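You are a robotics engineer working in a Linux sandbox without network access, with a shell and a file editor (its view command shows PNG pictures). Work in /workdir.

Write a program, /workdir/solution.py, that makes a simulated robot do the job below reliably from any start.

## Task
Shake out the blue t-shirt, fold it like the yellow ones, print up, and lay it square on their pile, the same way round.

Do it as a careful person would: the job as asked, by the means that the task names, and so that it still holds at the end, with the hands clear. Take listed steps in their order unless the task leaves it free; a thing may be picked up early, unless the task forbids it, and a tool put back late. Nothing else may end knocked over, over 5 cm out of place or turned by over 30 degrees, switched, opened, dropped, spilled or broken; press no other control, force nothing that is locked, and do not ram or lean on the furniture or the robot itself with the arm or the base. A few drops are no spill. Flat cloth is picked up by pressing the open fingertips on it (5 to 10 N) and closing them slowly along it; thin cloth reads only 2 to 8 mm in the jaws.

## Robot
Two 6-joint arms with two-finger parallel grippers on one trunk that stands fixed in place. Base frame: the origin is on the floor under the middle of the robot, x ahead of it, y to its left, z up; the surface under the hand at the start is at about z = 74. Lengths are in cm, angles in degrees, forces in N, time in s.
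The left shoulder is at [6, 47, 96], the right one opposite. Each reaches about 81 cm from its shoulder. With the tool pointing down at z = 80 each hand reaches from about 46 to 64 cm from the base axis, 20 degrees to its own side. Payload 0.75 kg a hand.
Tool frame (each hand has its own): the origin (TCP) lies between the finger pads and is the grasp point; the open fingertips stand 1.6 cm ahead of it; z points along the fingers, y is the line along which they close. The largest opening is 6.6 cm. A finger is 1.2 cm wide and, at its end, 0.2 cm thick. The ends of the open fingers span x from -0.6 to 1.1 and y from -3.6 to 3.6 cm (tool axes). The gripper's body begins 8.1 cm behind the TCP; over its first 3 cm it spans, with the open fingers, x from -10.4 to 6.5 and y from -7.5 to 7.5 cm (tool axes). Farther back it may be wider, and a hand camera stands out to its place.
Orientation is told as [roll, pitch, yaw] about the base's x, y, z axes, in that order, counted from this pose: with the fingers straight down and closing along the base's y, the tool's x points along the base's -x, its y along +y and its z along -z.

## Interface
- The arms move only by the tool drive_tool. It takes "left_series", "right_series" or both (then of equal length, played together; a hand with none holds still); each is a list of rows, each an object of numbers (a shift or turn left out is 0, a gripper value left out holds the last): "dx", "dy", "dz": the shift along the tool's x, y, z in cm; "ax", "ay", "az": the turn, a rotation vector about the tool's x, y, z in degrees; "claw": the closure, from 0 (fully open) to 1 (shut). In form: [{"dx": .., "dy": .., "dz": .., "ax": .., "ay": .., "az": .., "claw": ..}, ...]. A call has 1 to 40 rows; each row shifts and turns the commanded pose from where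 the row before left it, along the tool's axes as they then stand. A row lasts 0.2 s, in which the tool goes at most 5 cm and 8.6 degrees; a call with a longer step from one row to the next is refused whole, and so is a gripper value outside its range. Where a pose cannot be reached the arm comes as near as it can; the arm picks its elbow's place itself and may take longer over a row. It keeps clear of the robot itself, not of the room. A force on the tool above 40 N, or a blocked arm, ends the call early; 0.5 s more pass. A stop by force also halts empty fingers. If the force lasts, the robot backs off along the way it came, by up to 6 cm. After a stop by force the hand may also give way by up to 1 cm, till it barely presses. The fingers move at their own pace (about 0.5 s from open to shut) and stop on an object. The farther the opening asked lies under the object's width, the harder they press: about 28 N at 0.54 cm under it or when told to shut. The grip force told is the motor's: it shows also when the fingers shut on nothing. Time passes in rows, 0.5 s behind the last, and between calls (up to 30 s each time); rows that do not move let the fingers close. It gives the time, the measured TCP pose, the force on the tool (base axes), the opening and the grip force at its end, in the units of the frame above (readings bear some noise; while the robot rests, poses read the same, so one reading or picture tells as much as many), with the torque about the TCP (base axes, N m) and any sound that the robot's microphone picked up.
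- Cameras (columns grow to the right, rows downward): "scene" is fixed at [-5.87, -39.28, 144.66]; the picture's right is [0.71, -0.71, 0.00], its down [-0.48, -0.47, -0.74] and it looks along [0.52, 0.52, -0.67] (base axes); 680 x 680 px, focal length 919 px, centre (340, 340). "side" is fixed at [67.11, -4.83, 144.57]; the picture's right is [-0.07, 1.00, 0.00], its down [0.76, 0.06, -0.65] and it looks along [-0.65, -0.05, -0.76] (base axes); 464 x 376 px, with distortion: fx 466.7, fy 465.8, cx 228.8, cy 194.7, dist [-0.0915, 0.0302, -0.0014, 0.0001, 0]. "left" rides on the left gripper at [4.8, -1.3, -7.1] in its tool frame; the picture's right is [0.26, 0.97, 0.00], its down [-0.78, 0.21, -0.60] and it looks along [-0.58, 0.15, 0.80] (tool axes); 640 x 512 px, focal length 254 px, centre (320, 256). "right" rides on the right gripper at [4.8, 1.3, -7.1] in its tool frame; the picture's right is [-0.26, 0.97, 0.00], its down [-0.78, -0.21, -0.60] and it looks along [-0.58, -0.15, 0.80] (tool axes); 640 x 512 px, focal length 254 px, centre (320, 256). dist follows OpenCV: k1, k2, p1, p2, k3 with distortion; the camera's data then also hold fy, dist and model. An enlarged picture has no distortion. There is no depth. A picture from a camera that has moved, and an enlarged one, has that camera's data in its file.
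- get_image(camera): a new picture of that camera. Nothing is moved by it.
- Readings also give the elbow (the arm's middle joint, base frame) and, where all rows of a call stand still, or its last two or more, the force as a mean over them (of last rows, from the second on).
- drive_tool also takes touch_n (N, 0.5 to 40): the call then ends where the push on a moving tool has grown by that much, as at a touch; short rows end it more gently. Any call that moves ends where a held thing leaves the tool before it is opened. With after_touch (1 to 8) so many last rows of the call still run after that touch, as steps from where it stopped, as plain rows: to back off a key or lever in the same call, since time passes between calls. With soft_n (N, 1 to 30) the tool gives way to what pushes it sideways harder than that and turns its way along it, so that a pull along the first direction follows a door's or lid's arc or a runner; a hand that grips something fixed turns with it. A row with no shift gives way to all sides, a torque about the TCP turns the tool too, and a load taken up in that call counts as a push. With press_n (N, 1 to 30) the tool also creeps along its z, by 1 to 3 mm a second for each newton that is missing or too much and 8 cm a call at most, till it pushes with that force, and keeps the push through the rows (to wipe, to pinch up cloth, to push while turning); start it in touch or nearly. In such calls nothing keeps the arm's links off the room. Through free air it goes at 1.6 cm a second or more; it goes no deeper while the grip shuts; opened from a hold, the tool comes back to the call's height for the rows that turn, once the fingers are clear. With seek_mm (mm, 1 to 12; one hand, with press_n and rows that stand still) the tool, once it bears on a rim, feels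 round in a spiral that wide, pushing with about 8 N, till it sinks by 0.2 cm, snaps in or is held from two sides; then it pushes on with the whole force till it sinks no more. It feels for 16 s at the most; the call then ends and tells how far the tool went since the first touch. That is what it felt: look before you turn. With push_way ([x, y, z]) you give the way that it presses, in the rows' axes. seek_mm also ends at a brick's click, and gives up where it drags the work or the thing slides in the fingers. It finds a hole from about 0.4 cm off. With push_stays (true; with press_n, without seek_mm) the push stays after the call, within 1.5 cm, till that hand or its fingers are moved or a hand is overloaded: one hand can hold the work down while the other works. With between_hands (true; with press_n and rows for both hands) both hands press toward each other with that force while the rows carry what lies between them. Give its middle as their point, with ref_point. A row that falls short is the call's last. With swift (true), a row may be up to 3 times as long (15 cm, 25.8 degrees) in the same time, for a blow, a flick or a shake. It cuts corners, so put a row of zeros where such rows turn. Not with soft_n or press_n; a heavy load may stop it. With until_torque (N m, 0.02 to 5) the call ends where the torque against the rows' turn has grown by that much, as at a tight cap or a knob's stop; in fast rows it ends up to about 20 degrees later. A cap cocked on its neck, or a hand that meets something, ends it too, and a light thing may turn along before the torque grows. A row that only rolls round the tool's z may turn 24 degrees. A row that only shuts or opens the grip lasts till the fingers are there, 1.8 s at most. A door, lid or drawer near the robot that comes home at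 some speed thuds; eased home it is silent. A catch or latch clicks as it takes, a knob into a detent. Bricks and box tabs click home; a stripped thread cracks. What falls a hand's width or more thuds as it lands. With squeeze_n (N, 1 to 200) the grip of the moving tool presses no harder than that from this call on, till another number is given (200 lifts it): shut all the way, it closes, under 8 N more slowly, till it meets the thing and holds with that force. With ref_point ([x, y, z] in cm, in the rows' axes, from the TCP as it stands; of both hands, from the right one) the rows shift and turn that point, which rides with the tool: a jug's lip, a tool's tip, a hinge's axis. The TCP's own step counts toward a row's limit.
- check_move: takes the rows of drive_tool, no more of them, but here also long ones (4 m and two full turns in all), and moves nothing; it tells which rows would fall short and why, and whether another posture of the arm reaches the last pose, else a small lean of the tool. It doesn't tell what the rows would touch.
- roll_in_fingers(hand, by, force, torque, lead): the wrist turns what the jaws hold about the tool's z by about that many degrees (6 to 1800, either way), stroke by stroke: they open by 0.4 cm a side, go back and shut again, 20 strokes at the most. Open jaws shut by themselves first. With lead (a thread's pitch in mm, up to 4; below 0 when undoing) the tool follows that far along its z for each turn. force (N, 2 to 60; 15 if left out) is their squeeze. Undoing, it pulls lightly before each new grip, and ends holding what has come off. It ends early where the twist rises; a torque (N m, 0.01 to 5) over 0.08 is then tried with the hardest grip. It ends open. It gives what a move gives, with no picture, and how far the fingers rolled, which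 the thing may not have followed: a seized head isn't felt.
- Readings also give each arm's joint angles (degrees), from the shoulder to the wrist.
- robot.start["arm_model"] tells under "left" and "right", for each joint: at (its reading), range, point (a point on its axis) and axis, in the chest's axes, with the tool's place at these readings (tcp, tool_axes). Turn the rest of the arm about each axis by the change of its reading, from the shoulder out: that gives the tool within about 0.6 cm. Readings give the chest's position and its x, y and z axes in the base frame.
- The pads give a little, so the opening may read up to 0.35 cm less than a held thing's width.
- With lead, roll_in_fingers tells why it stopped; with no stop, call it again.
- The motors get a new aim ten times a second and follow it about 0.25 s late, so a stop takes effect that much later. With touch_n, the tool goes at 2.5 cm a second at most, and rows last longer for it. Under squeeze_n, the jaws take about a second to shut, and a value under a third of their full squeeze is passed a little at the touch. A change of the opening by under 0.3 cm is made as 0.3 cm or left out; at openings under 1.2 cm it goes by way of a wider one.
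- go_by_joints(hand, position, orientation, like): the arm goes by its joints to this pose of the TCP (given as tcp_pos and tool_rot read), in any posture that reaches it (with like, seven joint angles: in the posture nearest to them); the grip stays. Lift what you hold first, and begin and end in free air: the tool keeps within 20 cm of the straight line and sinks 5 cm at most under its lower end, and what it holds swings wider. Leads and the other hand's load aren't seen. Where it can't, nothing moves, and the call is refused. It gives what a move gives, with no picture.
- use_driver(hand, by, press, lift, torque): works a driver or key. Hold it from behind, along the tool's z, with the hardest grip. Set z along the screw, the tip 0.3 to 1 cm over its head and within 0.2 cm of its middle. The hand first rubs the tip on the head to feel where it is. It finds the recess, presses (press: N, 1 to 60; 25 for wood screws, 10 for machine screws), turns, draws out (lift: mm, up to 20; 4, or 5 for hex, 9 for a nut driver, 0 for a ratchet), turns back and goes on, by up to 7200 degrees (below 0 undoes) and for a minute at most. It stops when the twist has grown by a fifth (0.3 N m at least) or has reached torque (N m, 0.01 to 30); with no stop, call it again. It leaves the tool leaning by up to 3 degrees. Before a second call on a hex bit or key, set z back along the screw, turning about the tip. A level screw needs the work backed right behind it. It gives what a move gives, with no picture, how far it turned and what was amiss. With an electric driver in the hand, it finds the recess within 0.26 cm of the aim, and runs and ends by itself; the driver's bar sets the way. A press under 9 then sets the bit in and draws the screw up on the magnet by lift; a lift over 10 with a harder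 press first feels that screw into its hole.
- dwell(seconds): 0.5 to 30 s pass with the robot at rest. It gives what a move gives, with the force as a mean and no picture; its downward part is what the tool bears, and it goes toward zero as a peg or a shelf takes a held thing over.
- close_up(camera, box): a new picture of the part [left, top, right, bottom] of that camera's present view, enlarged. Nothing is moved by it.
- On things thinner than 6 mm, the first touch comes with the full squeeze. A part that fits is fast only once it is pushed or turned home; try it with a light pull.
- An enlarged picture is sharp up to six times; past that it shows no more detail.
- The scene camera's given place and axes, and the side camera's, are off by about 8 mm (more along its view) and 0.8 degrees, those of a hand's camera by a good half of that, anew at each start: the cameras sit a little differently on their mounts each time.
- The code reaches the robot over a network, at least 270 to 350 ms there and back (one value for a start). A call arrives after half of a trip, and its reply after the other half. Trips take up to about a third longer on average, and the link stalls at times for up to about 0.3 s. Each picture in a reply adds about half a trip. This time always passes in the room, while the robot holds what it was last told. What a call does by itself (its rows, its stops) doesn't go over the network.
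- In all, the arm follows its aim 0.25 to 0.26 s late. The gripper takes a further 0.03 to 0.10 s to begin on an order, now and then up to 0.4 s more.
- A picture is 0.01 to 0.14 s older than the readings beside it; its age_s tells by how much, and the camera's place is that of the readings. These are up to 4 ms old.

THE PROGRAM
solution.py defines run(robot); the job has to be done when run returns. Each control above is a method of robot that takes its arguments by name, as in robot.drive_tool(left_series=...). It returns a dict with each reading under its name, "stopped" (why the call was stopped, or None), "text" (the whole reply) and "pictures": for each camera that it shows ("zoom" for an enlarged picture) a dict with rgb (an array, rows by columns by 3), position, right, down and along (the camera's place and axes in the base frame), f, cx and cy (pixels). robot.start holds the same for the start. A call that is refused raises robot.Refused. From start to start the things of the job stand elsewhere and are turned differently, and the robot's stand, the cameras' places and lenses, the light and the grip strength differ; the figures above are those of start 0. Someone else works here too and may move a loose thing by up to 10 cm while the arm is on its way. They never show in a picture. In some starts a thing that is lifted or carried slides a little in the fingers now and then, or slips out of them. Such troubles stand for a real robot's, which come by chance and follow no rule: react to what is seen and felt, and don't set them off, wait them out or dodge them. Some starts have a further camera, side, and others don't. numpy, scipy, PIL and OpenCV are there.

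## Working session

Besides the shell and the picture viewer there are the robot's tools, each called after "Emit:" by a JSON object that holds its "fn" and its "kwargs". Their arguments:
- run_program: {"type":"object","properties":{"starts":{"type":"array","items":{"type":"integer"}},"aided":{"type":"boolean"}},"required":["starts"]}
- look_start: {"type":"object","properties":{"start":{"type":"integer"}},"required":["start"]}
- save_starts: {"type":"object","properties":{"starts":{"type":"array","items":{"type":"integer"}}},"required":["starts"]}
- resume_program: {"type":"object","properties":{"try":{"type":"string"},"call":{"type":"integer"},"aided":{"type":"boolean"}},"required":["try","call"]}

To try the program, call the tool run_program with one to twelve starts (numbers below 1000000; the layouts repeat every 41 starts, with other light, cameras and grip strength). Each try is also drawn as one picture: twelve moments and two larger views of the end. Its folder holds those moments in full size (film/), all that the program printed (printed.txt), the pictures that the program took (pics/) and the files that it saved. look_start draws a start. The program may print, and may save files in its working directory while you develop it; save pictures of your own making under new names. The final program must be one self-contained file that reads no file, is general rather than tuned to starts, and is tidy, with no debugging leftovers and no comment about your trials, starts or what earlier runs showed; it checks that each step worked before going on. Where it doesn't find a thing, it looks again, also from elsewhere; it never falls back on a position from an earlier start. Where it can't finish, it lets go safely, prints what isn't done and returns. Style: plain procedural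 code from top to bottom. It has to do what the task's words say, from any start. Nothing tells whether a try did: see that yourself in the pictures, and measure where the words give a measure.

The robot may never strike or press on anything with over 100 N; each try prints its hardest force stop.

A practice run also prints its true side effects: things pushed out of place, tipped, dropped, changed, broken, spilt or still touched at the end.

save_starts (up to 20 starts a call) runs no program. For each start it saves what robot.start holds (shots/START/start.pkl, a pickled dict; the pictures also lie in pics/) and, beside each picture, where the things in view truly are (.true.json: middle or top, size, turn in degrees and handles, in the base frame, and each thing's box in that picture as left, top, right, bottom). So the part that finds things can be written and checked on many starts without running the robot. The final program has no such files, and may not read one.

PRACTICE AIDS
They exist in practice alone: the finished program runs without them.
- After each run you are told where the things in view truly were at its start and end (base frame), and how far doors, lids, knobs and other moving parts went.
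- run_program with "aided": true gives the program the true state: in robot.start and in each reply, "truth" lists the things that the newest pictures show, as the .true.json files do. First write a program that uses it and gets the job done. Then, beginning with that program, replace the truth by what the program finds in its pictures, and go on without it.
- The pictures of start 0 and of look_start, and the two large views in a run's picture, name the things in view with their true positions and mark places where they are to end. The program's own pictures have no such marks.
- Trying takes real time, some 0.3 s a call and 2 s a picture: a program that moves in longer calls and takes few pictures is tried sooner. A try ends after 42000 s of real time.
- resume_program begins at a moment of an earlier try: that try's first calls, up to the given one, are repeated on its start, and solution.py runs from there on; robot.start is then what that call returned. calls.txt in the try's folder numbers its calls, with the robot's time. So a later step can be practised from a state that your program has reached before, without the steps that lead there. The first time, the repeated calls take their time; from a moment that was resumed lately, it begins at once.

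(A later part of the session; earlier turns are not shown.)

```bash
cd /workdir; cat src/a_head.py src/b_arm.py src/c_move.py
```

```text
"""Shake out the blue t-shirt, fold it like the yellow ones and lay it on their pile."""
import re
from copy import copy
from types import SimpleNamespace

import cv2
import numpy as np
from scipy import ndimage
from scipy.spatial import cKDTree
from scipy.spatial.transform import Rotation

HANDS = ("left", "right")
SIDE = {"left": 1, "right": -1}
OTHER = {"left": "right", "right": "left"}
TABLE = 74.0
UP = np.array([0.0, 0.0, 1.0])
TOOL_DOWN = np.diag([-1.0, 1.0, -1.0])
TIP = 1.6
JAW = 6.6
HELD = 0.08

S = SimpleNamespace()


class GiveUp(Exception):
    """The job cannot be carried on."""


class Mishap(Exception):
    """A step went wrong; the job goes on from what is seen."""


# ---------------------------------------------------------------- geometry

def norm(v):
    return float(np.linalg.norm(v))


def unit(v):
    return np.asarray(v, float) / max(norm(v), 1e-9)


def heading(degrees):
    return np.array([np.cos(np.radians(degrees)), np.sin(np.radians(degrees))])


def bearing(v):
    return float(np.degrees(np.arctan2(v[1], v[0])))


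def wrap(degrees, period=360.0):
    return (degrees + period / 2) % period - period / 2


def left_of(v):
    return np.array([-v[1], v[0]])


def turned(v, degrees):
    return np.asarray(v) * heading(degrees)[0] + left_of(v) * heading(degrees)[1]


def above(xy, height):
    return np.array([xy[0], xy[1], TABLE + height])


def turn(vector):
    return Rotation.from_rotvec(vector, degrees=True).as_matrix()


def tilted(frame, way, degrees):
    """A tool frame whose fingers are swung from pointing down toward this level way."""
    return turn(degrees * unit(np.cross([way[0], way[1], 0], UP))) @ frame


def turn_between(a, b):
    """Rotation vector, in a's axes, that turns frame a into frame b."""
    return Rotation.from_matrix(a.T @ b).as_rotvec(degrees=True)


def tool_axes(roll_pitch_yaw):
    return Rotation.from_euler("xyz", roll_pitch_yaw, degrees=True).as_matrix() @ TOOL_DOWN


# ---------------------------------------------------------------- arms

JOINTS = [0, 1, 3, 4, 5, 6]
ELBOW_SET = np.array([0, -11.3, 11.3, 0, 0, 0])
LIMITS = np.array([[-165, 165], [-98, 68.3], [28, 170], [-165, 165], [10, 119], [-166, 166]])


def read_arms(start):
    """Shoulder places and link lengths, from the arm model."""
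    S.shoulder, S.links = {}, {}
    for hand in HANDS:
        model = start["arm_model"][hand]
        chain = np.array([model["point"][1], model["point"][3], model["point"][5], model["tcp"]])
        S.shoulder[hand] = chain[0] + start["chest position"]
        S.links[hand] = np.linalg.norm(np.diff(chain, axis=0), axis=1)


def joint_axes(hand, q):
    """Each joint's axis and a point on it, then the TCP and the tool's axes."""
    sign = -SIDE[hand]
    axes = np.array([[0, 0, sign], [0, 1, 0], [0, 1, 0], [0, 0, sign], [0, 1, 0], [0, 0, sign]], float)
    upper, fore, tool = S.links[hand]
    place, frame, ways, points = S.shoulder[hand], np.eye(3), [], []
    for axis, angle, length in zip(axes, q - ELBOW_SET, (0, upper, fore, 0, 0, tool)):
        ways.append(frame @ axis)
        points.append(place)
        frame = frame @ turn(axis * angle)
        place = place + length * frame[:, 2]
    return np.array(ways), np.array(points), place, frame


def forward(hand, q):
    return joint_axes(hand, q)[2:]


def inverse(hand, place, frame):
    """Joint angles for a tool pose, elbow up; a wrist out of reach gives a straight arm."""
    upper, fore, tool = S.links[hand]
    wrist = place - tool * frame[:, 2] - S.shoulder[hand]
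    swing = np.arctan2(wrist[1], wrist[0])
    bend = np.arccos(np.clip((wrist @ wrist - upper ** 2 - fore ** 2) / (2 * upper * fore), -1, 1))
    rise = (np.arctan2(wrist[2], np.hypot(wrist[0], wrist[1]))
            + np.arctan2(fore * np.sin(bend), upper + fore * np.cos(bend)))
    hinge = np.array([-np.sin(swing), np.cos(swing), 0])
    along = np.cos(rise - bend) * np.array([np.cos(swing), np.sin(swing), 0]) + np.sin(rise - bend) * UP
    pitch_axis = unit(np.cross(along, frame[:, 2]))
    twist = np.arctan2(np.cross(hinge, pitch_axis) @ along, hinge @ pitch_axis)
    pitch = np.arccos(np.clip(along @ frame[:, 2], -1, 1))
    roll = np.arctan2(np.cross(pitch_axis, frame[:, 1]) @ frame[:, 2], pitch_axis @ frame[:, 1])
    sign = -SIDE[hand]
    return np.degrees([sign * swing, np.pi / 2 - rise, bend, sign * twist, pitch, sign * roll]) + ELBOW_SET


def motor_angles(hand, place, frame):
    return inverse(hand, place + S.nudge[hand], frame) - S.offset[hand][:6]


def reaches(hand, place, frame):
    q = motor_angles(hand, place, frame)
    return bool(np.all(q > LIMITS[:, 0]) and np.all(q < LIMITS[:, 1]))


def leaning(hand, place, frame, least=0.0):
    """The frame, leaned away from the shoulder by as little as it takes to reach the place."""
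    for lean in np.arange(least, 100.0, 1.5):
        leaned = tilted(frame, place - S.shoulder[hand], lean)
        if reaches(hand, place, leaned):
            return leaned
    return None


def read_joints(hand, reading=None):
    """Joint angles that give exactly the pose that was read."""
    reading = reading or S.reading
    return inverse(hand, np.array(reading[hand + "_tcp_pos"]), tool_axes(reading[hand + "_tool_rot"]))


def true_pose(hand):
    return forward(hand, read_joints(hand) + S.offset[hand][:6])


# ---------------------------------------------------------------- moving

SAG = 1.5


def pose(place=None, frame=None, gap=None):
    """What a hand is to reach: TCP, tool axes and opening. What is left out stays."""
    return place, frame, gap


def rows_for(legs):
    """Cut legs into steps of one row each. A leg holds a pose for one or both hands, and may
    give the least number of rows ("rows") and the longest step ("step")."""
    now, steps = dict(S.goal), []
    for leg in legs:
        ends = {hand: tuple(old if new is None else new for old, new in zip(now[hand], leg.get(hand, pose())))
                for hand in HANDS}
        step, count = leg.get("step", 4.6), leg.get("rows", 1)
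        turns = {hand: turn_between(now[hand][1], ends[hand][1]) for hand in HANDS}
        joints = {hand: [inverse(hand, *end[hand][:2]) for end in (now, ends)] for hand in HANDS}
        rolls = {hand: abs(joints[hand][1][5] - joints[hand][0][5]) for hand in HANDS}
        for hand in HANDS:
            angle = max(norm(turns[hand]), 0.8 * rolls[hand] * (rolls[hand] > 100))
            count = max(count, int(np.ceil(max(norm(ends[hand][0] - now[hand][0]) / step, angle / (1.7 * max(step, 4.6))))))
        for share in np.arange(1, count + 1) / count:
            steps.append({})
            for hand in HANDS:
                place = now[hand][0] + share * (ends[hand][0] - now[hand][0])
                frame = now[hand][1] @ turn(share * turns[hand])
                if max(norm(turns[hand]), rolls[hand]) > 100:
                    first, last = joints[hand]
                    frame = forward(hand, first + share * (last - first))[1]
                if not reaches(hand, place, frame):
                    frame = leaning(hand, place, frame)
                    if frame is None:
                        raise Mishap("the %s hand cannot reach %s" % (hand, place.round()))
                steps[-1][hand] = (place, frame, now[hand][2] + share * (ends[hand][2] - now[hand][2]))
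        now = dict(steps[-1])
    return steps


def motor_rows(steps, limit):
    """The rows that drive_tool takes, each with its goal, the command that it leads to and the steps done by then."""
    aim, rows = dict(S.aim), []
    for number, step in enumerate(steps):
        ends = {hand: forward(hand, motor_angles(hand, *step[hand][:2])) for hand in HANDS}
        parts = int(np.ceil(max(max(norm(ends[hand][0] - aim[hand][0]) / 4.98,
                                    norm(turn_between(aim[hand][1], ends[hand][1])) / 8.58, 1e-6)
                                for hand in HANDS) / limit))
        for left in range(parts, 0, -1):
            row = {}
            for hand in HANDS:
                place, frame = aim[hand]
                shift, twist = (ends[hand][0] - place) / left, turn_between(frame, ends[hand][1]) / left
                values = [*(frame.T @ shift), *twist, np.clip(1 - step[hand][2] / JAW, 0, 1)]
                row[hand] = dict(zip(("dx", "dy", "dz", "ax", "ay", "az", "claw"), np.round(values, 5).tolist()))
                aim[hand] = (place + shift, frame @ turn(twist))
            rows.append(SimpleNamespace(values=row, goal=step, aim=dict(aim), done=number + (left == 1)))
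    return rows


def move(*legs, swift=False):
    """Play the legs. Raises Mishap if an arm is stopped or a hand loses the cloth."""
    hands = [hand for hand in HANDS if any(hand in leg for leg in legs)]
    steps = rows_for(legs)
    for _ in range(8):
        rows = motor_rows(steps, 3 if swift else 1)[:40]
        series = {hand + "_series": [row.values[hand] for row in rows] for hand in hands}
        S.reading = S.robot.drive_tool(**series, swift=swift)
        stop = S.reading["stopped"] or ""
        stop_row = re.search(r"row (\d+).*left the tool", stop)
        last = rows[int(stop_row.group(1)) - 1] if stop_row else rows[-1]
        astray = not stop and any(norm(true_pose(hand)[0] + SAG * UP - last.goal[hand][0]) > 5.0 for hand in hands)
        for hand in hands:
            S.goal[hand], S.aim[hand] = last.goal[hand], last.aim[hand]
            S.adrift[hand] |= bool(stop or astray or "out of reach" in S.reading["text"])
            if stop or astray:
                S.goal[hand], S.aim[hand] = (*true_pose(hand), last.goal[hand][2]), forward(hand, read_joints(hand))
        trace("move", len(rows), S.reading["text"][:400] * astray, reading=True)
        if any(width(hand) < HELD for hand in S.holding):
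            raise Mishap("the cloth slipped out")
        if astray or stop and not stop_row:
            raise Mishap(stop or "an arm fell short")
        steps = steps[max(last.done - bool(stop), 0):]
        if not steps:
            return
    raise Mishap("the arms keep stopping")


def anchor(hand):
    """Go to the present goal by joints, so that the command is known exactly again."""
    S.nudge[hand], S.adrift[hand] = np.zeros(3), False
    goal = rows_for([{hand: pose()}])[-1][hand]
    aim = forward(hand, motor_angles(hand, *goal[:2]))
    angles = Rotation.from_matrix(aim[1] @ TOOL_DOWN).as_euler("xyz", degrees=True)
    S.reading = S.robot.go_by_joints(hand=hand, position=aim[0].tolist(), orientation=angles.tolist(),
                                     like=list(S.reading[hand + "_joint angles"]))
    S.goal[hand], S.aim[hand] = goal, aim
    trace("anchor", hand, reading=True)


def trim(hands):
    """Add to the command what the soft joints have left the hands short of, sideways."""
    for hand in hands:
        short = (S.goal[hand][0] - true_pose(hand)[0]) * [1, 1, 0]
        S.nudge[hand] = np.clip(S.nudge[hand] + 0.8 * short, -1.2, 1.2)


def width(hand):
    return S.reading[hand + "_grip_width"]


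def snap(hand):
    view = as_view(hand, S.robot.get_image(camera=hand)["pictures"][hand], S.reading)
    trace("snap", hand, view=view)
    return view


def wake(robot):
    S.robot, S.reading = robot, robot.start
    read_arms(robot.start)
    S.offset = {hand: np.zeros(len(OFFSET_SPREAD)) for hand in HANDS}
    S.goal = {hand: (*true_pose(hand), JAW) for hand in HANDS}
    S.aim = {hand: S.goal[hand][:2] for hand in HANDS}
    S.nudge = {hand: np.zeros(3) for hand in HANDS}
    S.adrift = {hand: True for hand in HANDS}
    S.holding, S.released, S.laid = {}, [], None
    S.pile, S.home, S.load = None, None, 0.0


def upright(hand, place, yaw, lean=0.0):
    """An open hand at this place, as nearly upright as it can be; yaw is told for the left hand."""
    place = np.array(place, float)
    return pose(place, leaning(hand, place, tool_axes([0, 0, yaw * SIDE[hand]]), lean), JAW)
```

```bash
cd /workdir; cat src/g_look.py
```

```text
# ---------------------------------------------------------------- looking

SURVEY = [(33, 25, 117, -20), (40, 35, 118, -90), (45, 22, 110, -150), (50, 22, 108, -70), (50, 18, 95, 0),
          (36, 19, 106, 25)]
LOAD = 3.0
LOOKS = [{"left": (33, 12, 116), "right": (33, -18, 116)}, {"left": (56, 13, 112), "right": (56, -16, 112)}]


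def aside(hand):
    """A leg that takes this hand out of the other one's way."""
    return {hand: upright(hand, (34, 32 * SIDE[hand], 108), 60)}


def look_round(rise=0.0):
    views = []
    for x, y, z, yaw in SURVEY:
        move({hand: upright(hand, (x, y * SIDE[hand], z + rise), yaw) for hand in HANDS})
        views += [snap(hand) for hand in HANDS]
    return views


def look_down():
    views = []
    for places in sorted(LOOKS, key=lambda places: norm(places["left"] - S.goal["left"][0])):
        move({hand: upright(hand, places[hand], 60, 20) for hand in HANDS})
        views += [snap(hand) for hand in HANDS]
    return views


def look_at_pile():
    """Two views by the left hand from straight over the pile, turned against each other."""
    views, outward = [], bearing(S.pile.middle - S.shoulder["left"][:2])
    for yaw in (outward + 135, outward + 75):
        frame = tool_axes([0, 16, yaw])
        camera = above(S.pile.middle, S.pile.height + 37)
        move({"left": tips_at("left", camera - frame @ [4.8, -1.3, -7.1 - TIP], frame, JAW)} | aside("right"))
        views.append(snap("left"))
    return views


def survey():
    """Calibrate on views from all sides, and find the pile and whatever else is in the way."""
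    for rise in (0.0, 4.0, -3.0):
        views = look_round(rise) + look_down()
        agreed = calibrate(views)
        S.goal = {hand: (*forward(hand, inverse(hand, *S.aim[hand]) + S.offset[hand][:6]), JAW) for hand in HANDS}
        height = agreed and pile_height(views)
        S.pile = height and find_pile(views, height)
        if S.pile:
            clutter = find_clutter(views)
            S.right_bound = GRID[clutter][:, 1].max() if clutter.any() else -50.0
            trace("pile", S.pile.middle, bearing(S.pile.up), S.pile.height, S.pile.length, S.pile.width, S.right_bound)
            return
    raise GiveUp("the pile of yellow shirts is not to be seen")


def share_on_pile(shirt):
    return area(shirt.mask & (outside(S.pile, GRID) < 0)) / area(shirt.mask)


def see_shirt():
    for look in (look_down, look_round):
        views = look()
        shirt = find_shirt(views, 0.3)
        if shirt and share_on_pile(shirt) > 0.5:
            shirt = find_shirt(views, S.pile.height + 1.0)
        if shirt:
            S.load = LOAD * (share_on_pile(shirt) > 0.05)
            trace("seen", area(shirt.mask), area(shirt.ink), shirt=shirt, views=views)
            return shirt
    raise Mishap("the blue shirt is not to be seen")


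def see_pile():
    """Bring the pile's place up to date by the shirt on top of it."""
    for look in (look_at_pile, look_down, look_round):
        views = look()
        blue = S.load and find_shirt(views, S.pile.height + 1.0)
        for top in (blue and box_of(blue.mask, S.pile.up), find_pile(views, S.pile.height)):
            if top and max(abs(top.length - S.pile.length), abs(top.width - S.pile.width)) < 4.0:
                S.pile.middle, S.pile.up = top.middle, top.up
                trace("pile", top.middle, bearing(top.up), top.length, top.width)
                return
    raise Mishap("the pile of yellow shirts is not to be seen")


# ---------------------------------------------------------------- sliding the pile

PUSH_SKEW, PUSH_HOLD, PUSH_TURN, PILE_RADIUS = 24, 0.6, 2.6, 11.5


def left_bound():
    return corners_of(S.pile)[:, 1].min()


def pile_at(middle, up):
    return SimpleNamespace(**vars(S.pile) | {"middle": np.array(middle), "up": up})


def miss(pile, goal):
    """How far a pile stands from its goal; six degrees count as a centimetre."""
    return float(np.hypot(norm(goal.middle - pile.middle), wrap(bearing(goal.up) - bearing(pile.up)) / 6))


def plan_push(pile, goal, side):
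    """The push toward the goal, at the angle `side` to the collars, with the left hand's open fingertips low on
    the pile: the hand's poses and the pile as it will then stand. None if that push is of no use or out of reach.
    The pile follows only a part of a sideways motion. At the collars' end, the lower shirts jut out."""
    inward, shift = turned(pile.up, side), goal.middle - pile.middle
    deep, wide = (pile.width, pile.length) if side % 180 else (pile.length, pile.width)
    most = PUSH_TURN * max(shift @ inward, 0) + 3
    angle = np.clip(wrap(bearing(goal.up) - bearing(pile.up)), -most, most)
    way = turned(inward, angle / 2)
    if shift @ way < 0.6:
        return None
    skew = np.clip(wrap(bearing(shift) - bearing(way)) / PUSH_HOLD, -PUSH_SKEW, PUSH_SKEW)
    shift, followed = (shift @ way / heading(by)[0] * turned(way, by) for by in (skew, PUSH_HOLD * skew))
    along = -deep / 2 * np.tan(np.radians(skew)) - PILE_RADIUS ** 2 * np.radians(angle) / max(norm(shift), 3.0)
    contact = np.clip(along, 5.0 - wide / 2, wide / 2 - 5.0) * left_of(inward)
    jut = 1.7 if side == 180 else 0.0
    stops = [(0.0, 4.2, 20.0), (0.0, 3.6, pile.height + S.load + 3), (0.0, 3.4, 0.8), (0.0, 1.8 + jut / 2, 0.8),
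             (0.0, 0.2 + jut, 0.8)]
    stops += [(share, jut - 0.7, 0.8) for share in (0.25, 0.5, 0.75, 1.0)] + [(1.0, 3.0, 1.2), (1.0, 4.0, 20.0)]
    for lean in (20, 14, 8, 0, -8, -16) if side else (20, 14):
        for flip in (0, 180):
            poses = []
            for share, back, height in stops:
                place = (pile.middle + share * turned(shift, (share - 1) * angle / 2)
                         + turned(contact - (deep / 2 + back) * inward, share * angle))
                frame = turn(UP * share * angle) @ tilted(tool_axes([0, 0, bearing(inward) + flip]), inward, lean)
                poses.append((above(place, height) - TIP * frame[:, 2], frame))
            if (all(reaches("left", *stop) for stop in poses[1:-1]) and all(body_clear(*stop, pile) for stop in poses[1:5])
                    and abs(inverse("left", *poses[2])[5]) < 125):
                return SimpleNamespace(poses=poses, pile=pile_at(pile.middle + followed, turned(pile.up, angle)))
    return None


def best_push(pile, goal, sides, count):
    """The first of at most so many pushes that bring the pile nearest to the goal, and the miss that is left,
    with something added for each push. The push is None if none is worth while."""
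    options = [(miss(pile, goal), None)]
    for push in filter(None, (plan_push(pile, goal, side) for side in sides if count and miss(pile, goal) > 0.8)):
        options.append((0.5 + best_push(push.pile, goal, sides, count - 1)[0], push))
    return min(options, key=lambda option: option[0])


def choose_push(goal, sides):
    """The next push toward the goal. If none helps much, the first leg of a zigzag."""
    left, push = best_push(S.pile, goal, sides, 3)
    if left < 0.75 * miss(S.pile, goal) or 90 not in sides:
        return push
    ahead, sign = goal.middle[0] - S.pile.middle[0], 1 if S.pile.middle[1] < 30 else -1
    turning = S.pile.middle + [ahead / 2, sign * np.clip(1.3 * abs(ahead), 5, 9)]
    return plan_push(S.pile, pile_at(turning, unit(S.pile.up + goal.up)), 90 * sign) or push


def slide_pile(goal, is_there, sides=(90, -90, 180, 0)):
    """Push the pile toward the goal, looking after each push, till it is there. Returns whether it is."""
    for _ in range(8):
        push = not is_there() and choose_push(goal, sides)
        if not push:
            break
        trace("push", goal.middle, bearing(goal.up), "to", push.pile.middle, bearing(push.pile.up), push.poses[2][1][:, 2])
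        S.home = S.home or copy(S.pile)
        legs = [{"left": pose(*stop, JAW)} for stop in push.poses]
        move(legs[0] | aside("right"), legs[1])
        trim(["left"])
        move(*[leg | {"step": 1.5} for leg in legs[2:-1]], legs[-1])
        S.pile, S.nudge["left"] = push.pile, np.zeros(3)
        see_pile()
    return is_there()


def put_pile_back():
    """Slide the pile back to where it stood. Returns whether it is back."""
    return not S.home or slide_pile(S.home, lambda: miss(S.pile, S.home) < 2.7) or miss(S.pile, S.home) < 4.5
```

```bash
cd /workdir; cat src/d_cal.py src/e_see.py
```

```text
# ---------------------------------------------------------------- cameras

OFFSET_SPREAD = np.array([1.2, 0.5, 0.5, 2.5, 2.0, 2.5, 0.4, 0.4, 0.4, 0.35, 0.35, 0.35])


def as_view(hand, picture, reading):
    """A hand's picture with its camera's place in the tool's axes and the joint angles."""
    place, frame = np.array(reading[hand + "_tcp_pos"]), tool_axes(reading[hand + "_tool_rot"])
    u, _, v = np.linalg.svd(np.array([picture["right"], picture["down"], picture["along"]]).T)
    return SimpleNamespace(hand=hand, rgb=picture["rgb"], q=read_joints(hand, reading), f=picture["f"],
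                           centre=np.array([picture["cx"], picture["cy"]]) - 0.5,
                           mount=frame.T @ (picture["position"] - place), mount_axes=frame.T @ u @ v)


def camera_pose(view, offset=None):
    offset = S.offset[view.hand] if offset is None else offset
    place, frame = forward(view.hand, view.q + offset[:6])
    return place + frame @ (view.mount + offset[9:]), frame @ turn(offset[6:9]) @ view.mount_axes


def find_fingers(views):
    """Pixels that stay dark in all of a hand's views are its own open fingers."""
    brightest = np.max([cv2.blur(v.rgb.astype(np.float32), (3, 3)).max(2) for v in views], axis=0)
    dark = cv2.morphologyEx((brightest < 0.62 * np.median(brightest[:150])).astype(np.uint8),
                            cv2.MORPH_OPEN, np.ones((3, 3)))
    labels = ndimage.label(dark)[0]
    rim = np.r_[labels[-1], labels[250:, 0], labels[250:, -1]]
    return cv2.dilate(np.isin(labels, rim[rim > 0]).astype(np.uint8), np.ones((9, 9))) > 0


def match_views(views):
    """Pairs of rays to the same feature: the views' numbers and the rays in the cameras' axes."""
    sift, found = cv2.SIFT_create(contrastThreshold=0.015), []
    for view in views:
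        gray = cv2.cvtColor(np.ascontiguousarray(view.rgb), cv2.COLOR_RGB2GRAY)
        keys, marks = sift.detectAndCompute(gray, (~S.fingers[view.hand]).astype(np.uint8))
        pixels = np.array([key.pt for key in keys]) - 0.25
        found.append(((pixels - view.centre) / view.f, np.sqrt(marks / marks.sum(1)[:, None])))
    pairs = []
    for i, (spots_i, marks_i) in enumerate(found):
        for j, (spots_j, marks_j) in enumerate(found[:i]):
            unlike = 2 - 2 * marks_i @ marks_j.T
            best, second = np.partition(unlike, 1, axis=1)[:, :2].T
            partner = unlike.argmin(1)
            sure = (best < 0.55 * second) & (unlike.argmin(0)[partner] == np.arange(len(partner)))
            a, b = spots_i[sure], spots_j[partner[sure]]
            if len(a) < 12:
                continue
            agree = cv2.findEssentialMat(a, b, np.eye(3), cv2.RANSAC, 0.999, 1.0 / views[i].f)[1]
            if agree is not None and agree.sum() >= 10:
                pairs += [(i, j, *unit([*p, 1]), *unit([*r, 1])) for p, r, ok in zip(a, b, agree) if ok]
    pairs = np.array(pairs).reshape(-1, 8)
    return pairs[:, 0].astype(int), pairs[:, 1].astype(int), pairs[:, 2:5], pairs[:, 5:]


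def calibrate(views):
    """Fit the joints' zero errors and the cameras' mounts, so that matched rays meet, and
    those that meet near the table's top meet on it. Returns whether the fit is good."""
    S.fingers = {hand: find_fingers([v for v in views if v.hand == hand]) for hand in HANDS}
    first, second, rays_a, rays_b = match_views(views)

    def misses(x):
        offsets = dict(zip(HANDS, x.reshape(2, -1) * OFFSET_SPREAD))
        places, frames = map(np.array, zip(*[camera_pose(v, offsets[v.hand]) for v in views]))
        a = np.einsum("nij,nj->ni", frames[first], rays_a)
        b = np.einsum("nij,nj->ni", frames[second], rays_b)
        span = places[first] - places[second]
        across_a, across_b = np.cross(span, a), np.cross(span, b)
        skew = (across_a * b).sum(1) / np.sqrt((across_a ** 2 + across_b ** 2).sum(1) + 1e-9)
        crossing = np.cross(a, b)
        sine = np.linalg.norm(crossing, axis=1) + 1e-9
        depth = -(across_b * crossing).sum(1) / sine ** 2
        return skew * views[0].f, places[first] + depth[:, None] * a, sine

    x = np.zeros(2 * len(OFFSET_SPREAD))
    for tolerance in (12.0, 12.0, 4.0, 4.0, 1.5, 1.5, 0.6, 0.6, 0.6, 0.6):
        skew, points, sine = misses(x)
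        on_table = ((sine > 0.2) & (np.abs(points[:, 2] - TABLE) < 1.0) & (tolerance < 1)
                    & (np.abs(points[:, 0] - 60) < 35) & (np.abs(points[:, 1]) < 50))
        errors = []
        for nudge in np.vstack([0 * x, 1e-3 * np.eye(len(x))]):
            skew, points, _ = misses(x + nudge)
            errors.append(np.r_[skew, 1.5 * (points[on_table, 2] - TABLE)])
        error, slope = errors[0], (np.array(errors[1:]) - errors[0]).T / 1e-3
        weighed = slope.T / (1 + (error / tolerance) ** 2) / 0.6 ** 2
        x -= np.linalg.solve(weighed @ slope + np.eye(len(x)), weighed @ error + x)
    S.offset = dict(zip(HANDS, x.reshape(2, -1) * OFFSET_SPREAD))
    fits = np.abs(misses(x)[0]) < 0.7
    trace("calibration", len(first), fits.mean(), on_table.sum(), np.median(points[on_table, 2]), S.offset)
    return fits.sum() > 300 and fits.mean() > 0.6


# ---------------------------------------------------------------- seeing

SCALE = 5
ORIGIN = np.array([8.0, -70.0])
GRID = ORIGIN + np.stack(np.mgrid[:85 * SCALE, :135 * SCALE], axis=-1) / SCALE
UNSEEN, BLUE, YELLOW, RED, GREEN, WOOD = range(6)
BODY_WIDTH, SHIRT_LENGTH, PRINT_PLACE = 32.0, 43.5, 25.4


def disc(radius):
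    size = 2 * int(round(radius * SCALE)) + 1
    return cv2.getStructuringElement(cv2.MORPH_ELLIPSE, (size, size))


def grown(mask, by):
    return cv2.morphologyEx(mask.astype(np.uint8), cv2.MORPH_DILATE if by > 0 else cv2.MORPH_ERODE, disc(abs(by))) > 0


def area(mask):
    return mask.sum() / SCALE ** 2


def largest(mask):
    labels, count = ndimage.label(mask)
    return labels == 1 + np.bincount(labels.ravel())[1:].argmax() if count else mask


def value_at(chart, points):
    return ndimage.map_coordinates(chart.astype(np.float32), np.moveaxis((points - ORIGIN) * SCALE, -1, 0), order=1)


def colours(view):
    """Each pixel's colour class. Grey and dark pixels may be the robot itself, and tell nothing.
    Where red is overexposed, green and blue decide."""
    r, g, b = np.moveaxis(cv2.GaussianBlur(view.rgb.astype(np.float32) + 1, (0, 0), 0.7), 2, 0)
    cold, fresh = (b - r) / (b + r), (g - r) / (g + r)
    blue = cv2.morphologyEx(((cold > 0.1) & (b - r > 12)).astype(np.uint8), cv2.MORPH_OPEN, np.ones((2, 2)))
    blue = (cv2.dilate(blue, np.ones((3, 3))) > 0) & (cold > -0.1)
    warm = (cold < -0.42) & (r > 60) | (cold < -0.2) & (r > 140)
    hue = fresh - 0.48 * cold
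    hue -= np.median(hue[warm & (np.abs(hue) < 0.05)]) if (warm & (np.abs(hue) < 0.05)).any() else 0.0
    yellow = warm & np.where(r < 250, (hue > 0.06) & (cold < -0.3), (hue > 0.06) & (b < np.where(g > 190, 0.52, 0.43) * g))
    green = (fresh > 0.04) & (cold < -0.08) & (g > 80)
    red = warm & ((hue < -0.085) | (r > 250) & (g < 200) & (g - b < 48))
    return np.select([S.fingers[view.hand], blue, green, red, yellow, warm],
                     [UNSEEN, BLUE, GREEN, RED, YELLOW, WOOD], UNSEEN).astype(np.uint8)


def from_above(view, picture, height):
    """A picture as it falls on the level plane at this height over the table."""
    place, axes = camera_pose(view)
    rays = ((GRID - place[:2]) @ axes[:2] + (TABLE + height - place[2]) * axes[2]).astype(np.float32)
    pixels = (view.f * rays[..., :2] / np.maximum(rays[..., 2:], 1e-3) + view.centre).astype(np.float32)
    return cv2.remap(picture, np.clip(pixels, -9, 9999), None, cv2.INTER_NEAREST)


def classes_at(view, height):
    if not hasattr(view, "classes"):
        view.classes = colours(view)
    return from_above(view, view.classes, height)


def slant(view):
    """By how many degrees the view of each place is off the vertical."""
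    place = camera_pose(view)[0]
    return np.degrees(np.arctan2(np.linalg.norm(GRID - place[:2], axis=2), place[2] - TABLE))


def hull_of(mask):
    corners = cv2.convexHull(cv2.findNonZero(mask.astype(np.uint8)))
    return cv2.fillConvexPoly(np.zeros(mask.shape, np.uint8), corners, 1) > 0


def blue_with_print(chart):
    """The blue cloth in one view, with the print that it carries."""
    cloth = grown(grown(chart == BLUE, -0.2), 0.2)
    labels = ndimage.label(grown(grown(chart == RED, -0.4), 0.6) | (chart == GREEN))[0]
    for label in np.unique(labels[grown(cloth, 0.6)]):
        rim = chart[grown(labels == label, 0.8) & (labels != label)]
        if label and (rim == BLUE).sum() > max(0.25 * (rim != UNSEEN).sum(), (rim == YELLOW).sum()):
            cloth |= grown(labels == label, -0.2)
    return ndimage.binary_fill_holes(grown(grown(cloth, 0.6), -0.6))


def steepest(views, seen, leeway):
    """For each view, the places that it shows about as steeply as the best view does."""
    slants = np.where(seen, [slant(view) for view in views], 999.0)
    return slants < np.minimum(slants.min(0) + leeway, 70.0)


def find_shirt(views, height):
    """The blue shirt as the steepest views agree on it, or None."""
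    charts = np.array([classes_at(view, height) for view in views])
    cloths = np.array([blue_with_print(chart) for chart in charts])
    counts = steepest(views, cloths | (charts != UNSEEN), 9.0)
    cloth = (counts & cloths).any(0) & ~(counts & ~cloths).any(0)
    cloth = ndimage.binary_fill_holes(largest(grown(grown(cloth, -0.4), 0.4)))
    ink = grown(grown(cloth & (counts & (charts == RED)).any(0), -0.4), 0.4)
    return shape_of(cloth, ink) if area(cloth) > 80 else None


def outline(mask):
    """The mask's border as points a quarter of a centimetre apart, anticlockwise."""
    border = max(cv2.findContours(mask.astype(np.uint8), cv2.RETR_EXTERNAL, cv2.CHAIN_APPROX_NONE)[0], key=len)
    points = ndimage.gaussian_filter1d(ORIGIN + border[::-1, 0, ::-1] / SCALE, 1.0, axis=0, mode="wrap")
    if (points[:, 0] * np.roll(points[:, 1], -1) - points[:, 1] * np.roll(points[:, 0], -1)).sum() < 0:
        points = points[::-1]
    way = np.r_[0, np.cumsum(np.linalg.norm(np.diff(points, axis=0), axis=1))]
    return np.stack([np.interp(np.arange(0, way[-1], 0.25), way, column) for column in points.T], axis=1)


def shape_of(mask, ink):
    """A mask with its outline, the outline's normals and how much of a disc round each point is cloth."""
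    points, kernel = outline(mask), disc(3.0).astype(np.float32)
    tangents = np.roll(points, -3, axis=0) - np.roll(points, 3, axis=0)
    normals = tangents[:, ::-1] * [1, -1] / (np.linalg.norm(tangents, axis=1, keepdims=True) + 1e-9)
    shares = value_at(cv2.filter2D(mask.astype(np.float32), -1, kernel / kernel.sum()), points)
    return SimpleNamespace(mask=mask, ink=ink, points=points, normals=normals, middle=GRID[mask].mean(0),
                           shares=ndimage.gaussian_filter1d(shares, 1.0, mode="wrap"))


def corner_at(shape, index):
    """A point of the outline with the way out of the cloth."""
    place, cloth = shape.points[index], GRID[shape.mask]
    out = unit(place - cloth[np.linalg.norm(cloth - place, axis=1) < 3.0].mean(0))
    return SimpleNamespace(place=place, out=out, share=shape.shares[index], index=index)


def find_corners(shape):
    sharpest = shape.shares == ndimage.minimum_filter1d(shape.shares, 21, mode="wrap")
    return [corner_at(shape, index) for index in np.flatnonzero(sharpest & (shape.shares < 0.44))]


def straight_edge(shape, out, among):
    """The longest straight stretch of the outline that faces about this way, or None."""
    best = np.zeros(len(shape.points), bool)
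    for angle in bearing(out) + np.arange(-25, 26):
        facing, depth = among & (shape.normals @ heading(angle) > 0.75), shape.points @ heading(angle)
        lines = facing & (np.abs(depth - depth[facing][::3, None]) < 0.4)
        if len(lines) and lines.sum(1).max() > best.sum():
            best = lines[lines.sum(1).argmax()]
    if best.sum() < 12:
        return None
    middle = shape.points[best].mean(0)
    normal = np.linalg.svd(shape.points[best] - middle, full_matrices=False)[2][1]
    return SimpleNamespace(middle=middle, out=normal * np.sign(normal @ out))


def find_hem(shape):
    """The end of the shirt that fits the lower part of a flat body, or None: its middle, the way to the collar
    and its corners, left and right as seen from above."""
    def summed(cloth, wide, long, before):
        return cv2.boxFilter(cloth, -1, (2 * wide, 2 * long), anchor=(wide, 2 * before), normalize=False,
                             borderType=cv2.BORDER_CONSTANT)

    steps, fits = np.arange(-45, 45, 0.5), []
    for angle in range(0, 360, 3):
        up = heading(angle)
        places = shape.middle + steps[:, None, None] * up + steps[None, :, None] * left_of(up)
        cloth = value_at(shape.mask, places) / 4
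        for wide in (28, 30, 32):
            misfit = wide * 13 - 2 * summed(cloth, wide, 13, 0) + summed(cloth, wide + 8, 17, 4)
            fits.append((float(misfit.min()), wide, angle, *places.reshape(-1, 2)[misfit.argmin()]))
    misfit, wide, angle, *middle = min(fits)
    trace("hem", misfit, angle, np.array(middle))
    if misfit > 31 or area(shape.mask) < 700:
        return None
    up, corners = heading(angle), []
    for out in (left_of(up), -left_of(up)):
        near = np.linalg.norm(shape.points - middle - out * wide / 2, axis=1) < 8.0
        corners.append(corner_at(shape, int((shape.points @ unit(out - up) - 6.0 * shape.shares + 99 * near).argmax())))
    return SimpleNamespace(middle=np.array(middle), up=up, corners=corners)


def lie_of(shirt):
    """How the shirt lies, if it is smooth and print up with its hem near the robot, else None: the hem's middle,
    the ways to the collar and to the left, its length and the sides that are not yet folded."""
    lower = shirt.points[:, 0] < shirt.points[:, 0].min() + 23
    edges = {hand: straight_edge(shirt, heading(90 * SIDE[hand]), lower) for hand in HANDS}
    end = straight_edge(shirt, heading(180), lower)
    if not (all(edges.values()) and end and area(shirt.ink) > 50):
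        return None
    ink = GRID[shirt.ink].mean(0)
    halves = {hand: (edge.middle - ink) @ edge.out for hand, edge in edges.items()}
    spread = [hand for hand in HANDS if abs(halves[hand] - BODY_WIDTH / 2) < 2.0]
    up = unit(-end.out - sum(SIDE[hand] * left_of(edges[hand].out) for hand in spread or HANDS))
    hem = ink + ((end.middle - ink) @ up) * up
    length = ((shirt.points - hem) @ up).max()
    folded = [hand for hand in HANDS if 5.0 < halves[hand] < 10.5
              and (SIDE[hand] * (shirt.points - hem) @ left_of(up)).max() < halves[hand] + 5.5]
    trace("lie", hem, bearing(up), "halves", np.array(list(halves.values())), "length", length, "ink", norm(ink - hem), spread, folded)
    if (len(spread + folded) < 2 or abs(norm(ink - hem) - PRINT_PLACE) > 2.5
            or abs(length - SHIRT_LENGTH) > (1.6 if len(spread) == 2 else 3.5)):
        return None
    return SimpleNamespace(hem=hem, up=up, across=left_of(up), length=length, spread=spread)


def ends_of(shirt, point, way):
    """Where a line enters the shirt and where it leaves it."""
    points = point + np.arange(-50, 50, 0.2)[:, None] * way
    return points[value_at(shirt.mask, points) > 0.5][[0, -1]]


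def has_moved(shirt, views):
    """Whether these views show bare table where the shirt was, or a shirt that was spread beyond its outline."""
    charts = np.array([np.where(slant(view) < 55, classes_at(view, 0.3), UNSEEN) for view in views])
    bare, covered = area((charts == WOOD) & grown(shirt.mask, -1.0)), area((charts == BLUE) & ~grown(shirt.mask, 1.5))
    trace("moved", bare, covered)
    return bare > 6 or covered > 10 and lie_of(shirt) is not None


def yellow_at(views, height):
    """The yellow shirts' outline at this height and the print within it."""
    charts = np.array([classes_at(view, height) for view in views])
    counts = steepest(views, charts != UNSEEN, 18.0)
    yellow = largest(grown(grown((counts & (charts == YELLOW)).sum(0) > 0.6 * counts.sum(0), -0.4), 0.4))
    if area(yellow) < 150:
        return yellow, yellow & False
    return hull_of(yellow), hull_of(yellow) & ((counts & (charts == RED)).sum(0) > 0.5 * counts.sum(0))


def box_of(mask, about):
    """The rectangle round a mask: its middle, its size and that of its axes which is nearest to `about`."""
    points = GRID[mask]

    def bounds(angle, rest):
        return np.percentile(points @ np.array([heading(angle), heading(angle + 90)]).T, [rest, 100 - rest], axis=0)

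    angle = min(bearing(about) + np.arange(-45, 45, 0.5), key=lambda angle: np.diff(bounds(angle, 1.0), axis=0).prod())
    up, (low, high) = heading(angle), bounds(angle, 0.4)
    axes = np.array([up, left_of(up)])
    return SimpleNamespace(middle=(low + high) / 2 @ axes, up=up, length=high[0] - low[0] + 0.3,
                           width=high[1] - low[1] + 0.3)


def pile_height(views):
    """The height at which the views agree best on the yellow shirts' print, or None."""
    mask, ink = yellow_at(views, 4.0)
    if area(ink) < 10:
        return None
    heights, spread = np.arange(1.5, 9.0, 0.5), []
    for height in heights:
        charts = np.array([classes_at(view, height)[grown(ink, 3.0) & grown(mask, -2.0)] for view in views])
        spread.append(((charts == RED).sum(0) * (charts == YELLOW).sum(0)).sum())
    return float(heights[np.argmin(spread)])


def find_pile(views, height):
    """The pile's middle, the way its collars point and its size, or None."""
    mask, ink = yellow_at(views, height - 0.8)
    if area(mask) < 150 or area(ink) < 10 and not S.pile:
        return None
    pile = box_of(mask, S.pile.up if area(ink) < 10 else GRID[mask].mean(0) - GRID[ink].mean(0))
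    pile.height = height
    return pile


def find_clutter(views):
    """Where red things other than the shirts lie on the table."""
    charts = np.array([classes_at(view, 2.0) for view in views])
    shirts = grown(((charts == BLUE) | (charts == YELLOW)).sum(0) > 0.4 * (charts != UNSEEN).sum(0), 2.0)
    red = ((charts == RED).sum(0) >= 2) & ((charts == RED).sum(0) > (charts == WOOD).sum(0))
    red &= ~ndimage.binary_fill_holes(shirts) & (GRID[..., 0] > 24) & (GRID[..., 1] > -56) & (GRID[..., 1] < 0)
    return grown(grown(grown(red, 1.6), -2.0), 1.2)
```

```bash
cd /workdir; cat src/f_grip.py src/h_shake.py
```

```text
# ---------------------------------------------------------------- gripping

BODY = np.array([[x, y * side, z] for side in (-1, 1) for x, y, z in
                 [(3.5, 7.5, -8.1), (-3.5, 7.5, -8.1), (6.5, 3.0, -6.0), (-10.4, 3.0, -8.1), (0.0, 6.5, -4.0),
                  (0.0, 3.5, -4.0), (-7.0, 3.0, -8.1), (4.0, 4.0, -22.0), (-4.0, 4.0, -22.0)]])
STAND_FRONT, STAND_TOP = 18.0, 84.0
PRESS = 0.5
TUCK = {"left": 42.0, "right": 22.0}


def outside(box, points):
    """How far points lie outside a rectangle."""
    offsets = np.abs((np.asarray(points) - box.middle) @ np.array([box.up, left_of(box.up)]).T)
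    return (offsets - [box.length / 2, box.width / 2]).max(-1)


def corners_of(box):
    return np.array([box.middle + (a * box.length * box.up + b * box.width * left_of(box.up)) / 2
                     for a in (-1, 1) for b in (-1, 1)])


def floor_at(spot):
    """The height at which fingertips come to bear on cloth at this spot."""
    return S.pile.height + 0.8 if outside(S.pile, spot) < 0 else 0.0


def body_clear(place, frame, pile=None):
    """Whether the gripper's body keeps off the table, the pile and the robot's own stand."""
    points, pile = place + BODY @ frame.T, pile or S.pile
    floor = TABLE + np.where(outside(pile, points[:, :2]) < 1.5, pile.height + S.load + 0.8, 1.5)
    return bool(np.all(points[:, 2] > np.where(points[:, 0] < STAND_FRONT + 1.0, STAND_TOP + 1.5, floor)))


def fingers_clear(place, frame, gap):
    points = place + np.array([[x, side * (gap / 2 + out), z] for side in (-1, 1) for x in (-0.6, 1.1)
                               for out, z in ((0.3, TIP), (1.2, -1.5))]) @ frame.T
    return bool(np.all((outside(S.pile, points[:, :2]) > 0.8) | (points[:, 2] > TABLE + S.pile.height)))


def grips_on(hand, spot, way, slack, gap, swing=0.0, to=()):
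    """The grips on this spot that close about along `way` with both fingertips level, and that
    leave the wrist free to turn by `swing` on its way `to` further places."""
    outward, grips = [bearing(np.subtract(place, S.shoulder[hand][:2])) for place in (spot, *to)], []
    for off in range(-slack, slack + 1, 10):
        for yaw in (bearing(way) + off - 90, bearing(way) + off + 90):
            roll = wrap(yaw - outward[0])
            strain = max([abs(roll)] + [abs(roll + swing + outward[0] - later) for later in outward[1:]])
            for lean in range(-42, 43, 3) if strain < 146 else ():
                frame = tool_axes([0, lean, yaw])
                place = above(spot, floor_at(spot)) - TIP * frame[:, 2]
                if (body_clear(place, frame) and fingers_clear(place, frame, gap) and reaches(hand, place, frame)
                        and reaches(hand, place + 6 * UP, frame)):
                    grips.append(SimpleNamespace(spot=spot, way=turned(way, off), yaw=yaw, frame=frame, gap=gap,
                                                 cost=abs(lean) + 0.6 * abs(off) + 0.1 * strain))
    return grips


def plan_grips(wishes, slack, gap, swing=0.0, to=None):
    """The easiest grips for both hands that keep them apart, or None. Each hand's wishes are
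    spots with a way to close along, the best first."""
    options = [next(filter(None, (grips_on(hand, spot, way, slack, gap, swing, to[hand] if to else ())
                                  for spot, way in wishes[hand])), None) for hand in HANDS]
    if None in options:
        return None
    between = np.r_[options[0][0].spot - options[1][0].spot, 0]
    bulges = [[(-side * (BODY - [0, 0, TIP]) @ grip.frame.T @ unit(between)).max() for grip in grips]
              for side, grips in zip((1, -1), options)]
    costs = np.add.outer(*[[grip.cost for grip in grips] for grips in options])
    costs[np.add.outer(*bulges) > norm(between) - 3.5] = np.inf
    best = np.unravel_index(costs.argmin(), costs.shape)
    return {hand: grips[index] for hand, grips, index in zip(HANDS, options, best)} if costs[best] < np.inf else None


def tips_at(hand, place, frame, gap=None, strict=True):
    """The pose that has the middle between the fingertips at this place, leaning if it must."""
    for lean in sorted(np.arange(-30, 100.0, 1.5), key=abs):
        leaned = tilted(frame, place - S.shoulder[hand], lean)
        if reaches(hand, place - TIP * leaned[:, 2], leaned):
            return pose(place - TIP * leaned[:, 2], leaned, gap)
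    if strict:
        raise Mishap("the %s hand cannot reach %s" % (hand, place.round()))
    return None


def holding_at(places, swing=0.0, trail=(0.0, 0.0), tuck=(), **more):
    """A leg that takes the held spots to these places, the hands turned by `swing` since the grip. Hands that are
    near each other keep their lean. The fingers trail by the vector `trail`, in degrees, and those of the hands
    named in `tuck` point farther inward, which keeps the hanging sides of the cloth from opening."""
    leg, near = {}, norm(np.subtract(places["left"], places["right"])) < 25
    for hand, grip in S.holding.items():
        frame = turn(swing * UP) @ (grip.frame if near else tool_axes([0, 0, grip.yaw]))
        frame = tilted(frame, places[OTHER[hand]] - places[hand], TUCK[hand] * (hand in tuck))
        for rise in np.arange(0, 4.1, 0.5):
            leg[hand] = tips_at(hand, places[hand] + rise * UP, tilted(frame, trail, norm(trail)), strict=rise == 4)
            if leg[hand] and body_clear(*leg[hand][:2]):
                break
    return leg | more


def pinch(shirt, grips, edge=False):
    """Press the open fingertips on the cloth and close them slowly. At an edge, the inner finger
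    keeps its place while the outer one closes along the table."""
    middle = np.mean([grip.spot for grip in grips.values()], axis=0)

    def leg(height, shut=0.0, apart=0.0, **more):
        poses = {}
        for hand, grip in grips.items():
            spot = grip.spot - edge * shut * grip.gap / 2 * grip.way
            spot = spot + max(0.0, apart - norm(grip.spot - middle)) * unit(grip.spot - middle)
            poses[hand] = tips_at(hand, above(spot, floor_at(grip.spot) + height), grip.frame, grip.gap * (1 - shut))
        return poses | more

    trace("pinch", [(g.spot.round(1), round(g.yaw), round(np.degrees(np.arccos(min(1, -g.frame[2, 2]))))) for g in grips.values()])
    move(leg(18.0, apart=15.0), leg(10.0))
    if len(grips) == 2 and has_moved(shirt, [snap(hand) for hand in grips]):
        raise Mishap("the shirt has been moved")
    move(leg(3.5))
    trim(grips)
    move(leg(0.7), leg(-PRESS), leg(-PRESS))
    move(leg(0.1 - PRESS, 1.0, rows=4 if edge else 6), leg(0.3 - PRESS, 1.0))
    S.holding = {hand: grip for hand, grip in grips.items() if width(hand) > HELD}
    if len(S.holding) < len(grips):
        raise Mishap("the pinch missed")


def let_go(way=(0.0, 0.0)):
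    """Open the hands that are shut, draw them off the cloth along this way and lift them clear."""
    hands, S.holding = [hand for hand in HANDS if S.goal[hand][2] < JAW], {}
    if not hands:
        return
    way, places = np.r_[way, 0], {hand: S.goal[hand][0] for hand in HANDS}
    between = (places["left"] - places["right"]) * [1, 1, 0]
    apart = unit(between) * (norm(between) < 25)
    S.released = [places[hand][:2] for hand in hands]
    move({hand: pose(places[hand] + 0.4 * UP + 0.4 * way, None, 3.0) for hand in hands} | {"rows": 2},
         {hand: pose(places[hand] + 1.5 * UP + 1.2 * way) for hand in hands} | {"rows": 2},
         {hand: pose(places[hand] + 5 * UP + 2.0 * way + 0.5 * SIDE[hand] * apart) for hand in hands},
         {hand: pose(np.r_[(places[hand] + 6 * SIDE[hand] * apart)[:2], max(places[hand][2] + 5, 97.0)], None, JAW)
          for hand in hands})
    S.nudge = {hand: np.zeros(3) for hand in HANDS}


# ---------------------------------------------------------------- shaking out

LANE_Y, HEM_X = -1.4, 26.4
LANES = {"left": [(22, 9), (62, 15)], "right": [(20, -15), (62, -23)]}


def make_room():
    """Slide the pile to the left if it stands where the shirt is to be spread."""
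    def is_clear():
        return left_bound() > LANE_Y + 20.0

    if not is_clear():
        see_pile()
        far = max(LANE_Y + 22.5 - left_bound(), 5.0)
        angle = np.clip(-bearing(S.pile.up), -PUSH_TURN * far, 0)
        ahead = np.clip(43.0 - S.pile.middle[0], -0.3 * far, 0.3 * far)
        slide_pile(pile_at(S.pile.middle + [ahead, far], turned(S.pile.up, angle)), is_clear)


def corner_grips(shirt, left, right, turn_to=90, to=LANES):
    """Grips on two corners of the shirt or a little way along its edges, or None."""
    wishes = {}
    for hand, corner in zip(HANDS, (left, right)):
        near = [corner_at(shirt, (corner.index + step) % len(shirt.points)) for step in (0, -6, 6, -12, 12)]
        wishes[hand] = [(point.place - 0.85 * point.out, point.out) for point in near]
    return plan_grips(wishes, 40, 3.5, turn_to - 90 + wrap(90 - bearing(left.place - right.place)), to)


def held_span(grips):
    return norm(np.subtract(*[grip.spot - grip.way * grip.gap / 2 for grip in grips.values()]))


def pull():
    """The force with which the cloth draws the hands together, friction included."""
    across = unit(S.goal["left"][0] - S.goal["right"][0])
    return float(np.subtract(S.reading["right_ft_force"], S.reading["left_ft_force"]) @ across)


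def abreast(x, height, span, y=LANE_Y, turn_to=90, **more):
    """A leg that holds the two spots level and side by side, the left one in the direction `turn_to`."""
    swing = turn_to - 90 + wrap(90 - bearing(S.holding["left"].spot - S.holding["right"].spot))
    places = {hand: above((x, y) + SIDE[hand] * span / 2 * heading(turn_to), height) for hand in HANDS}
    return holding_at(places, swing, **more)


def lift_and_shake(shirt, grips, spans, top):
    """Lift the shirt by two corners, part the hands till it is taut, and shake it. Returns the span."""
    pinch(shirt, grips, edge=True)
    span, S.laid = spans[0], None
    move({hand: pose(S.goal[hand][0] + 9 * UP) for hand in HANDS}, abreast(40, top - 8, max(span - 3, 25)),
         abreast(39, top, span))
    for wider in spans[1:]:
        move(abreast(39, top, wider))
        trace("span", wider, pull())
        if pull() > 24.0:
            break
        span = wider
    move(*[abreast(39, top + 2 - drop, span, step=14) for drop in (10, 0, 10, 0)], abreast(39, top + 2, span, rows=2),
         swift=True)
    return span


def spread_by_corners(shirt):
    """Shake the shirt out by its sleeves and lay it down away from the robot. Where no hem tells which they are,
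    two sharp corners that lie far apart are taken, and after that the one taken last with the one that hung lowest."""
    def fresh(corner):
        return min((norm(corner.place - place) for place in S.released), default=0.0)

    def cost(pair):
        kept, new = sorted(pair, key=fresh)
        gain = fresh(new) - 1.2 * norm(kept.place - S.released[0]) if S.released else norm(kept.place - new.place)
        heights = [(corner.place - hem.middle) @ hem.up for corner in pair] if hem else [0.0]
        if min(heights) > 18:
            gain = 0.4 * sum(heights) + abs((kept.place - new.place) @ left_of(hem.up))
        return 12 * (kept.share + new.share) - gain

    if S.load:
        return False
    make_room()
    corners, hem = find_corners(shirt), find_hem(shirt)
    pairs = sorted(((a, b) for a in corners for b in corners if a.place[1] > b.place[1] and norm(a.place - b.place) > 15),
                   key=cost)
    pair, grips = next(((pair, grips) for pair in pairs[:10] if (grips := corner_grips(shirt, *pair))), (None, None))
    if not grips:
        return False
    new_is_right = fresh(pair[1]) > fresh(pair[0])
    trace("pair", [p is pair for p in pairs].index(True), [c.place.round() for c in pair], [c.place.round() for c in pairs[0]], np.round(S.released))
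    span = lift_and_shake(shirt, grips, np.arange(43, np.clip(held_span(grips), 25, 42), -3.4)[::-1], 38.0)
    room = min(span, 2 * (left_bound() - LANE_Y - 3))
    move(abreast(32, 37.0, span, step=3.0), abreast(54, 8.0, room, step=4.0), abreast(62, 3.3, room, step=3.0))
    let_go()
    if new_is_right:
        S.released.reverse()
    return True


def spread_by_hem(shirt):
    """Shake the shirt out by its hem's corners and lay it down toward the robot, print up. If the hands would have
    to cross for that, lay it down sideways, to be taken anew. The sleeves are to be taken instead where that turns
    the print up, or where laying it by the hem has not left it smooth."""
    hem, print_up = find_hem(shirt), S.laid == "sideways" or area(shirt.ink) > 8
    if S.load or not hem or (S.laid == "lengthways" if print_up else hem.up[0] < 0.6):
        return False
    make_room()
    natural = sorted(hem.corners, key=lambda corner: -corner.place[1])
    left, right = hem.corners if print_up else hem.corners[::-1] if area(shirt.mask) > 1250 else natural
    grips = abs(wrap(bearing(left.place - right.place) - 90)) < 115 and corner_grips(shirt, left, right)
    quarter = not grips and left is not natural[0]
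    if quarter:
        grips = corner_grips(shirt, *natural, 180, {"left": [(29, -24), (29, 5)], "right": [(59, -24), (59, 5)]})
    if not grips:
        return False
    top, far = SHIRT_LENGTH + 4.0, HEM_X + SHIRT_LENGTH
    span = lift_and_shake(shirt, grips, [held_span(grips) + 0.6], top)
    if quarter:
        side = max(S.right_bound + 9, -22)
        move(abreast(43, top, span, -8, 135), abreast(44, top - 6, span, side, 180, step=3.5),
             abreast(44, -5 - side, span, side, 180), abreast(44, 2.0, span, 5, 180, step=3.5))
    else:
        move(abreast(far, top - 3, span, step=3.5), abreast(far, top - 5, span, rows=2),
             abreast(HEM_X + 1.5, 3.0, span, trail=(-12, 0), step=3.5), abreast(HEM_X, 1.6, span, trail=(-12, 0)))
    let_go((0.0, 0.3) if quarter else (-0.3, 0.0))
    S.laid = "sideways" if quarter else "lengthways"
    return True


def trail_into_lane(hand):
    """Shake the shirt by the one hand that holds it, and lay it down stretched across the lane."""
    def leg(x, y, height, **more):
        return {hand: tips_at(hand, above((x, y), height), tool_axes([0, 0, -40 * SIDE[hand]]))} | more

    S.laid = None
    near, far = (min(LANE_Y + 10, left_bound() - 9), LANE_Y - 11)[::SIDE[hand]]
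    move({hand: pose(np.r_[S.goal[hand][0][:2], max(S.goal[hand][0][2], TABLE + 22)])} | aside(OTHER[hand]),
         leg(44, near, 50))
    move(*[leg(44, near, 50 - drop, step=14) for drop in (10, 0, 10, 0)], leg(44, near, 50, rows=2), swift=True)
    move(leg(52, far, 44, step=3.5), leg(52, far, 32), leg(34, near, 2.5, step=3.5))
    let_go()


def drag_into_lane(shirt):
    """Take the shirt by one hand at a corner that it reaches, off the pile too, and stretch it out in the lane."""
    spots = [(corner, corner.place - inset * corner.out) for corner in find_corners(shirt) for inset in (2.2, 5.0)]
    for corner, spot in sorted(spots, key=lambda pair: norm(pair[0].place - pair[1]) - 0.1 * norm(pair[1] - shirt.middle)):
        for hand in HANDS if spot[1] > 0 else HANDS[::-1]:
            grips = grips_on(hand, spot, corner.out, 90, 3.5)
            if grips:
                move(aside(OTHER[hand]))
                pinch(shirt, {hand: min(grips, key=lambda grip: grip.cost)})
                trail_into_lane(hand)
                return True
    return False
```

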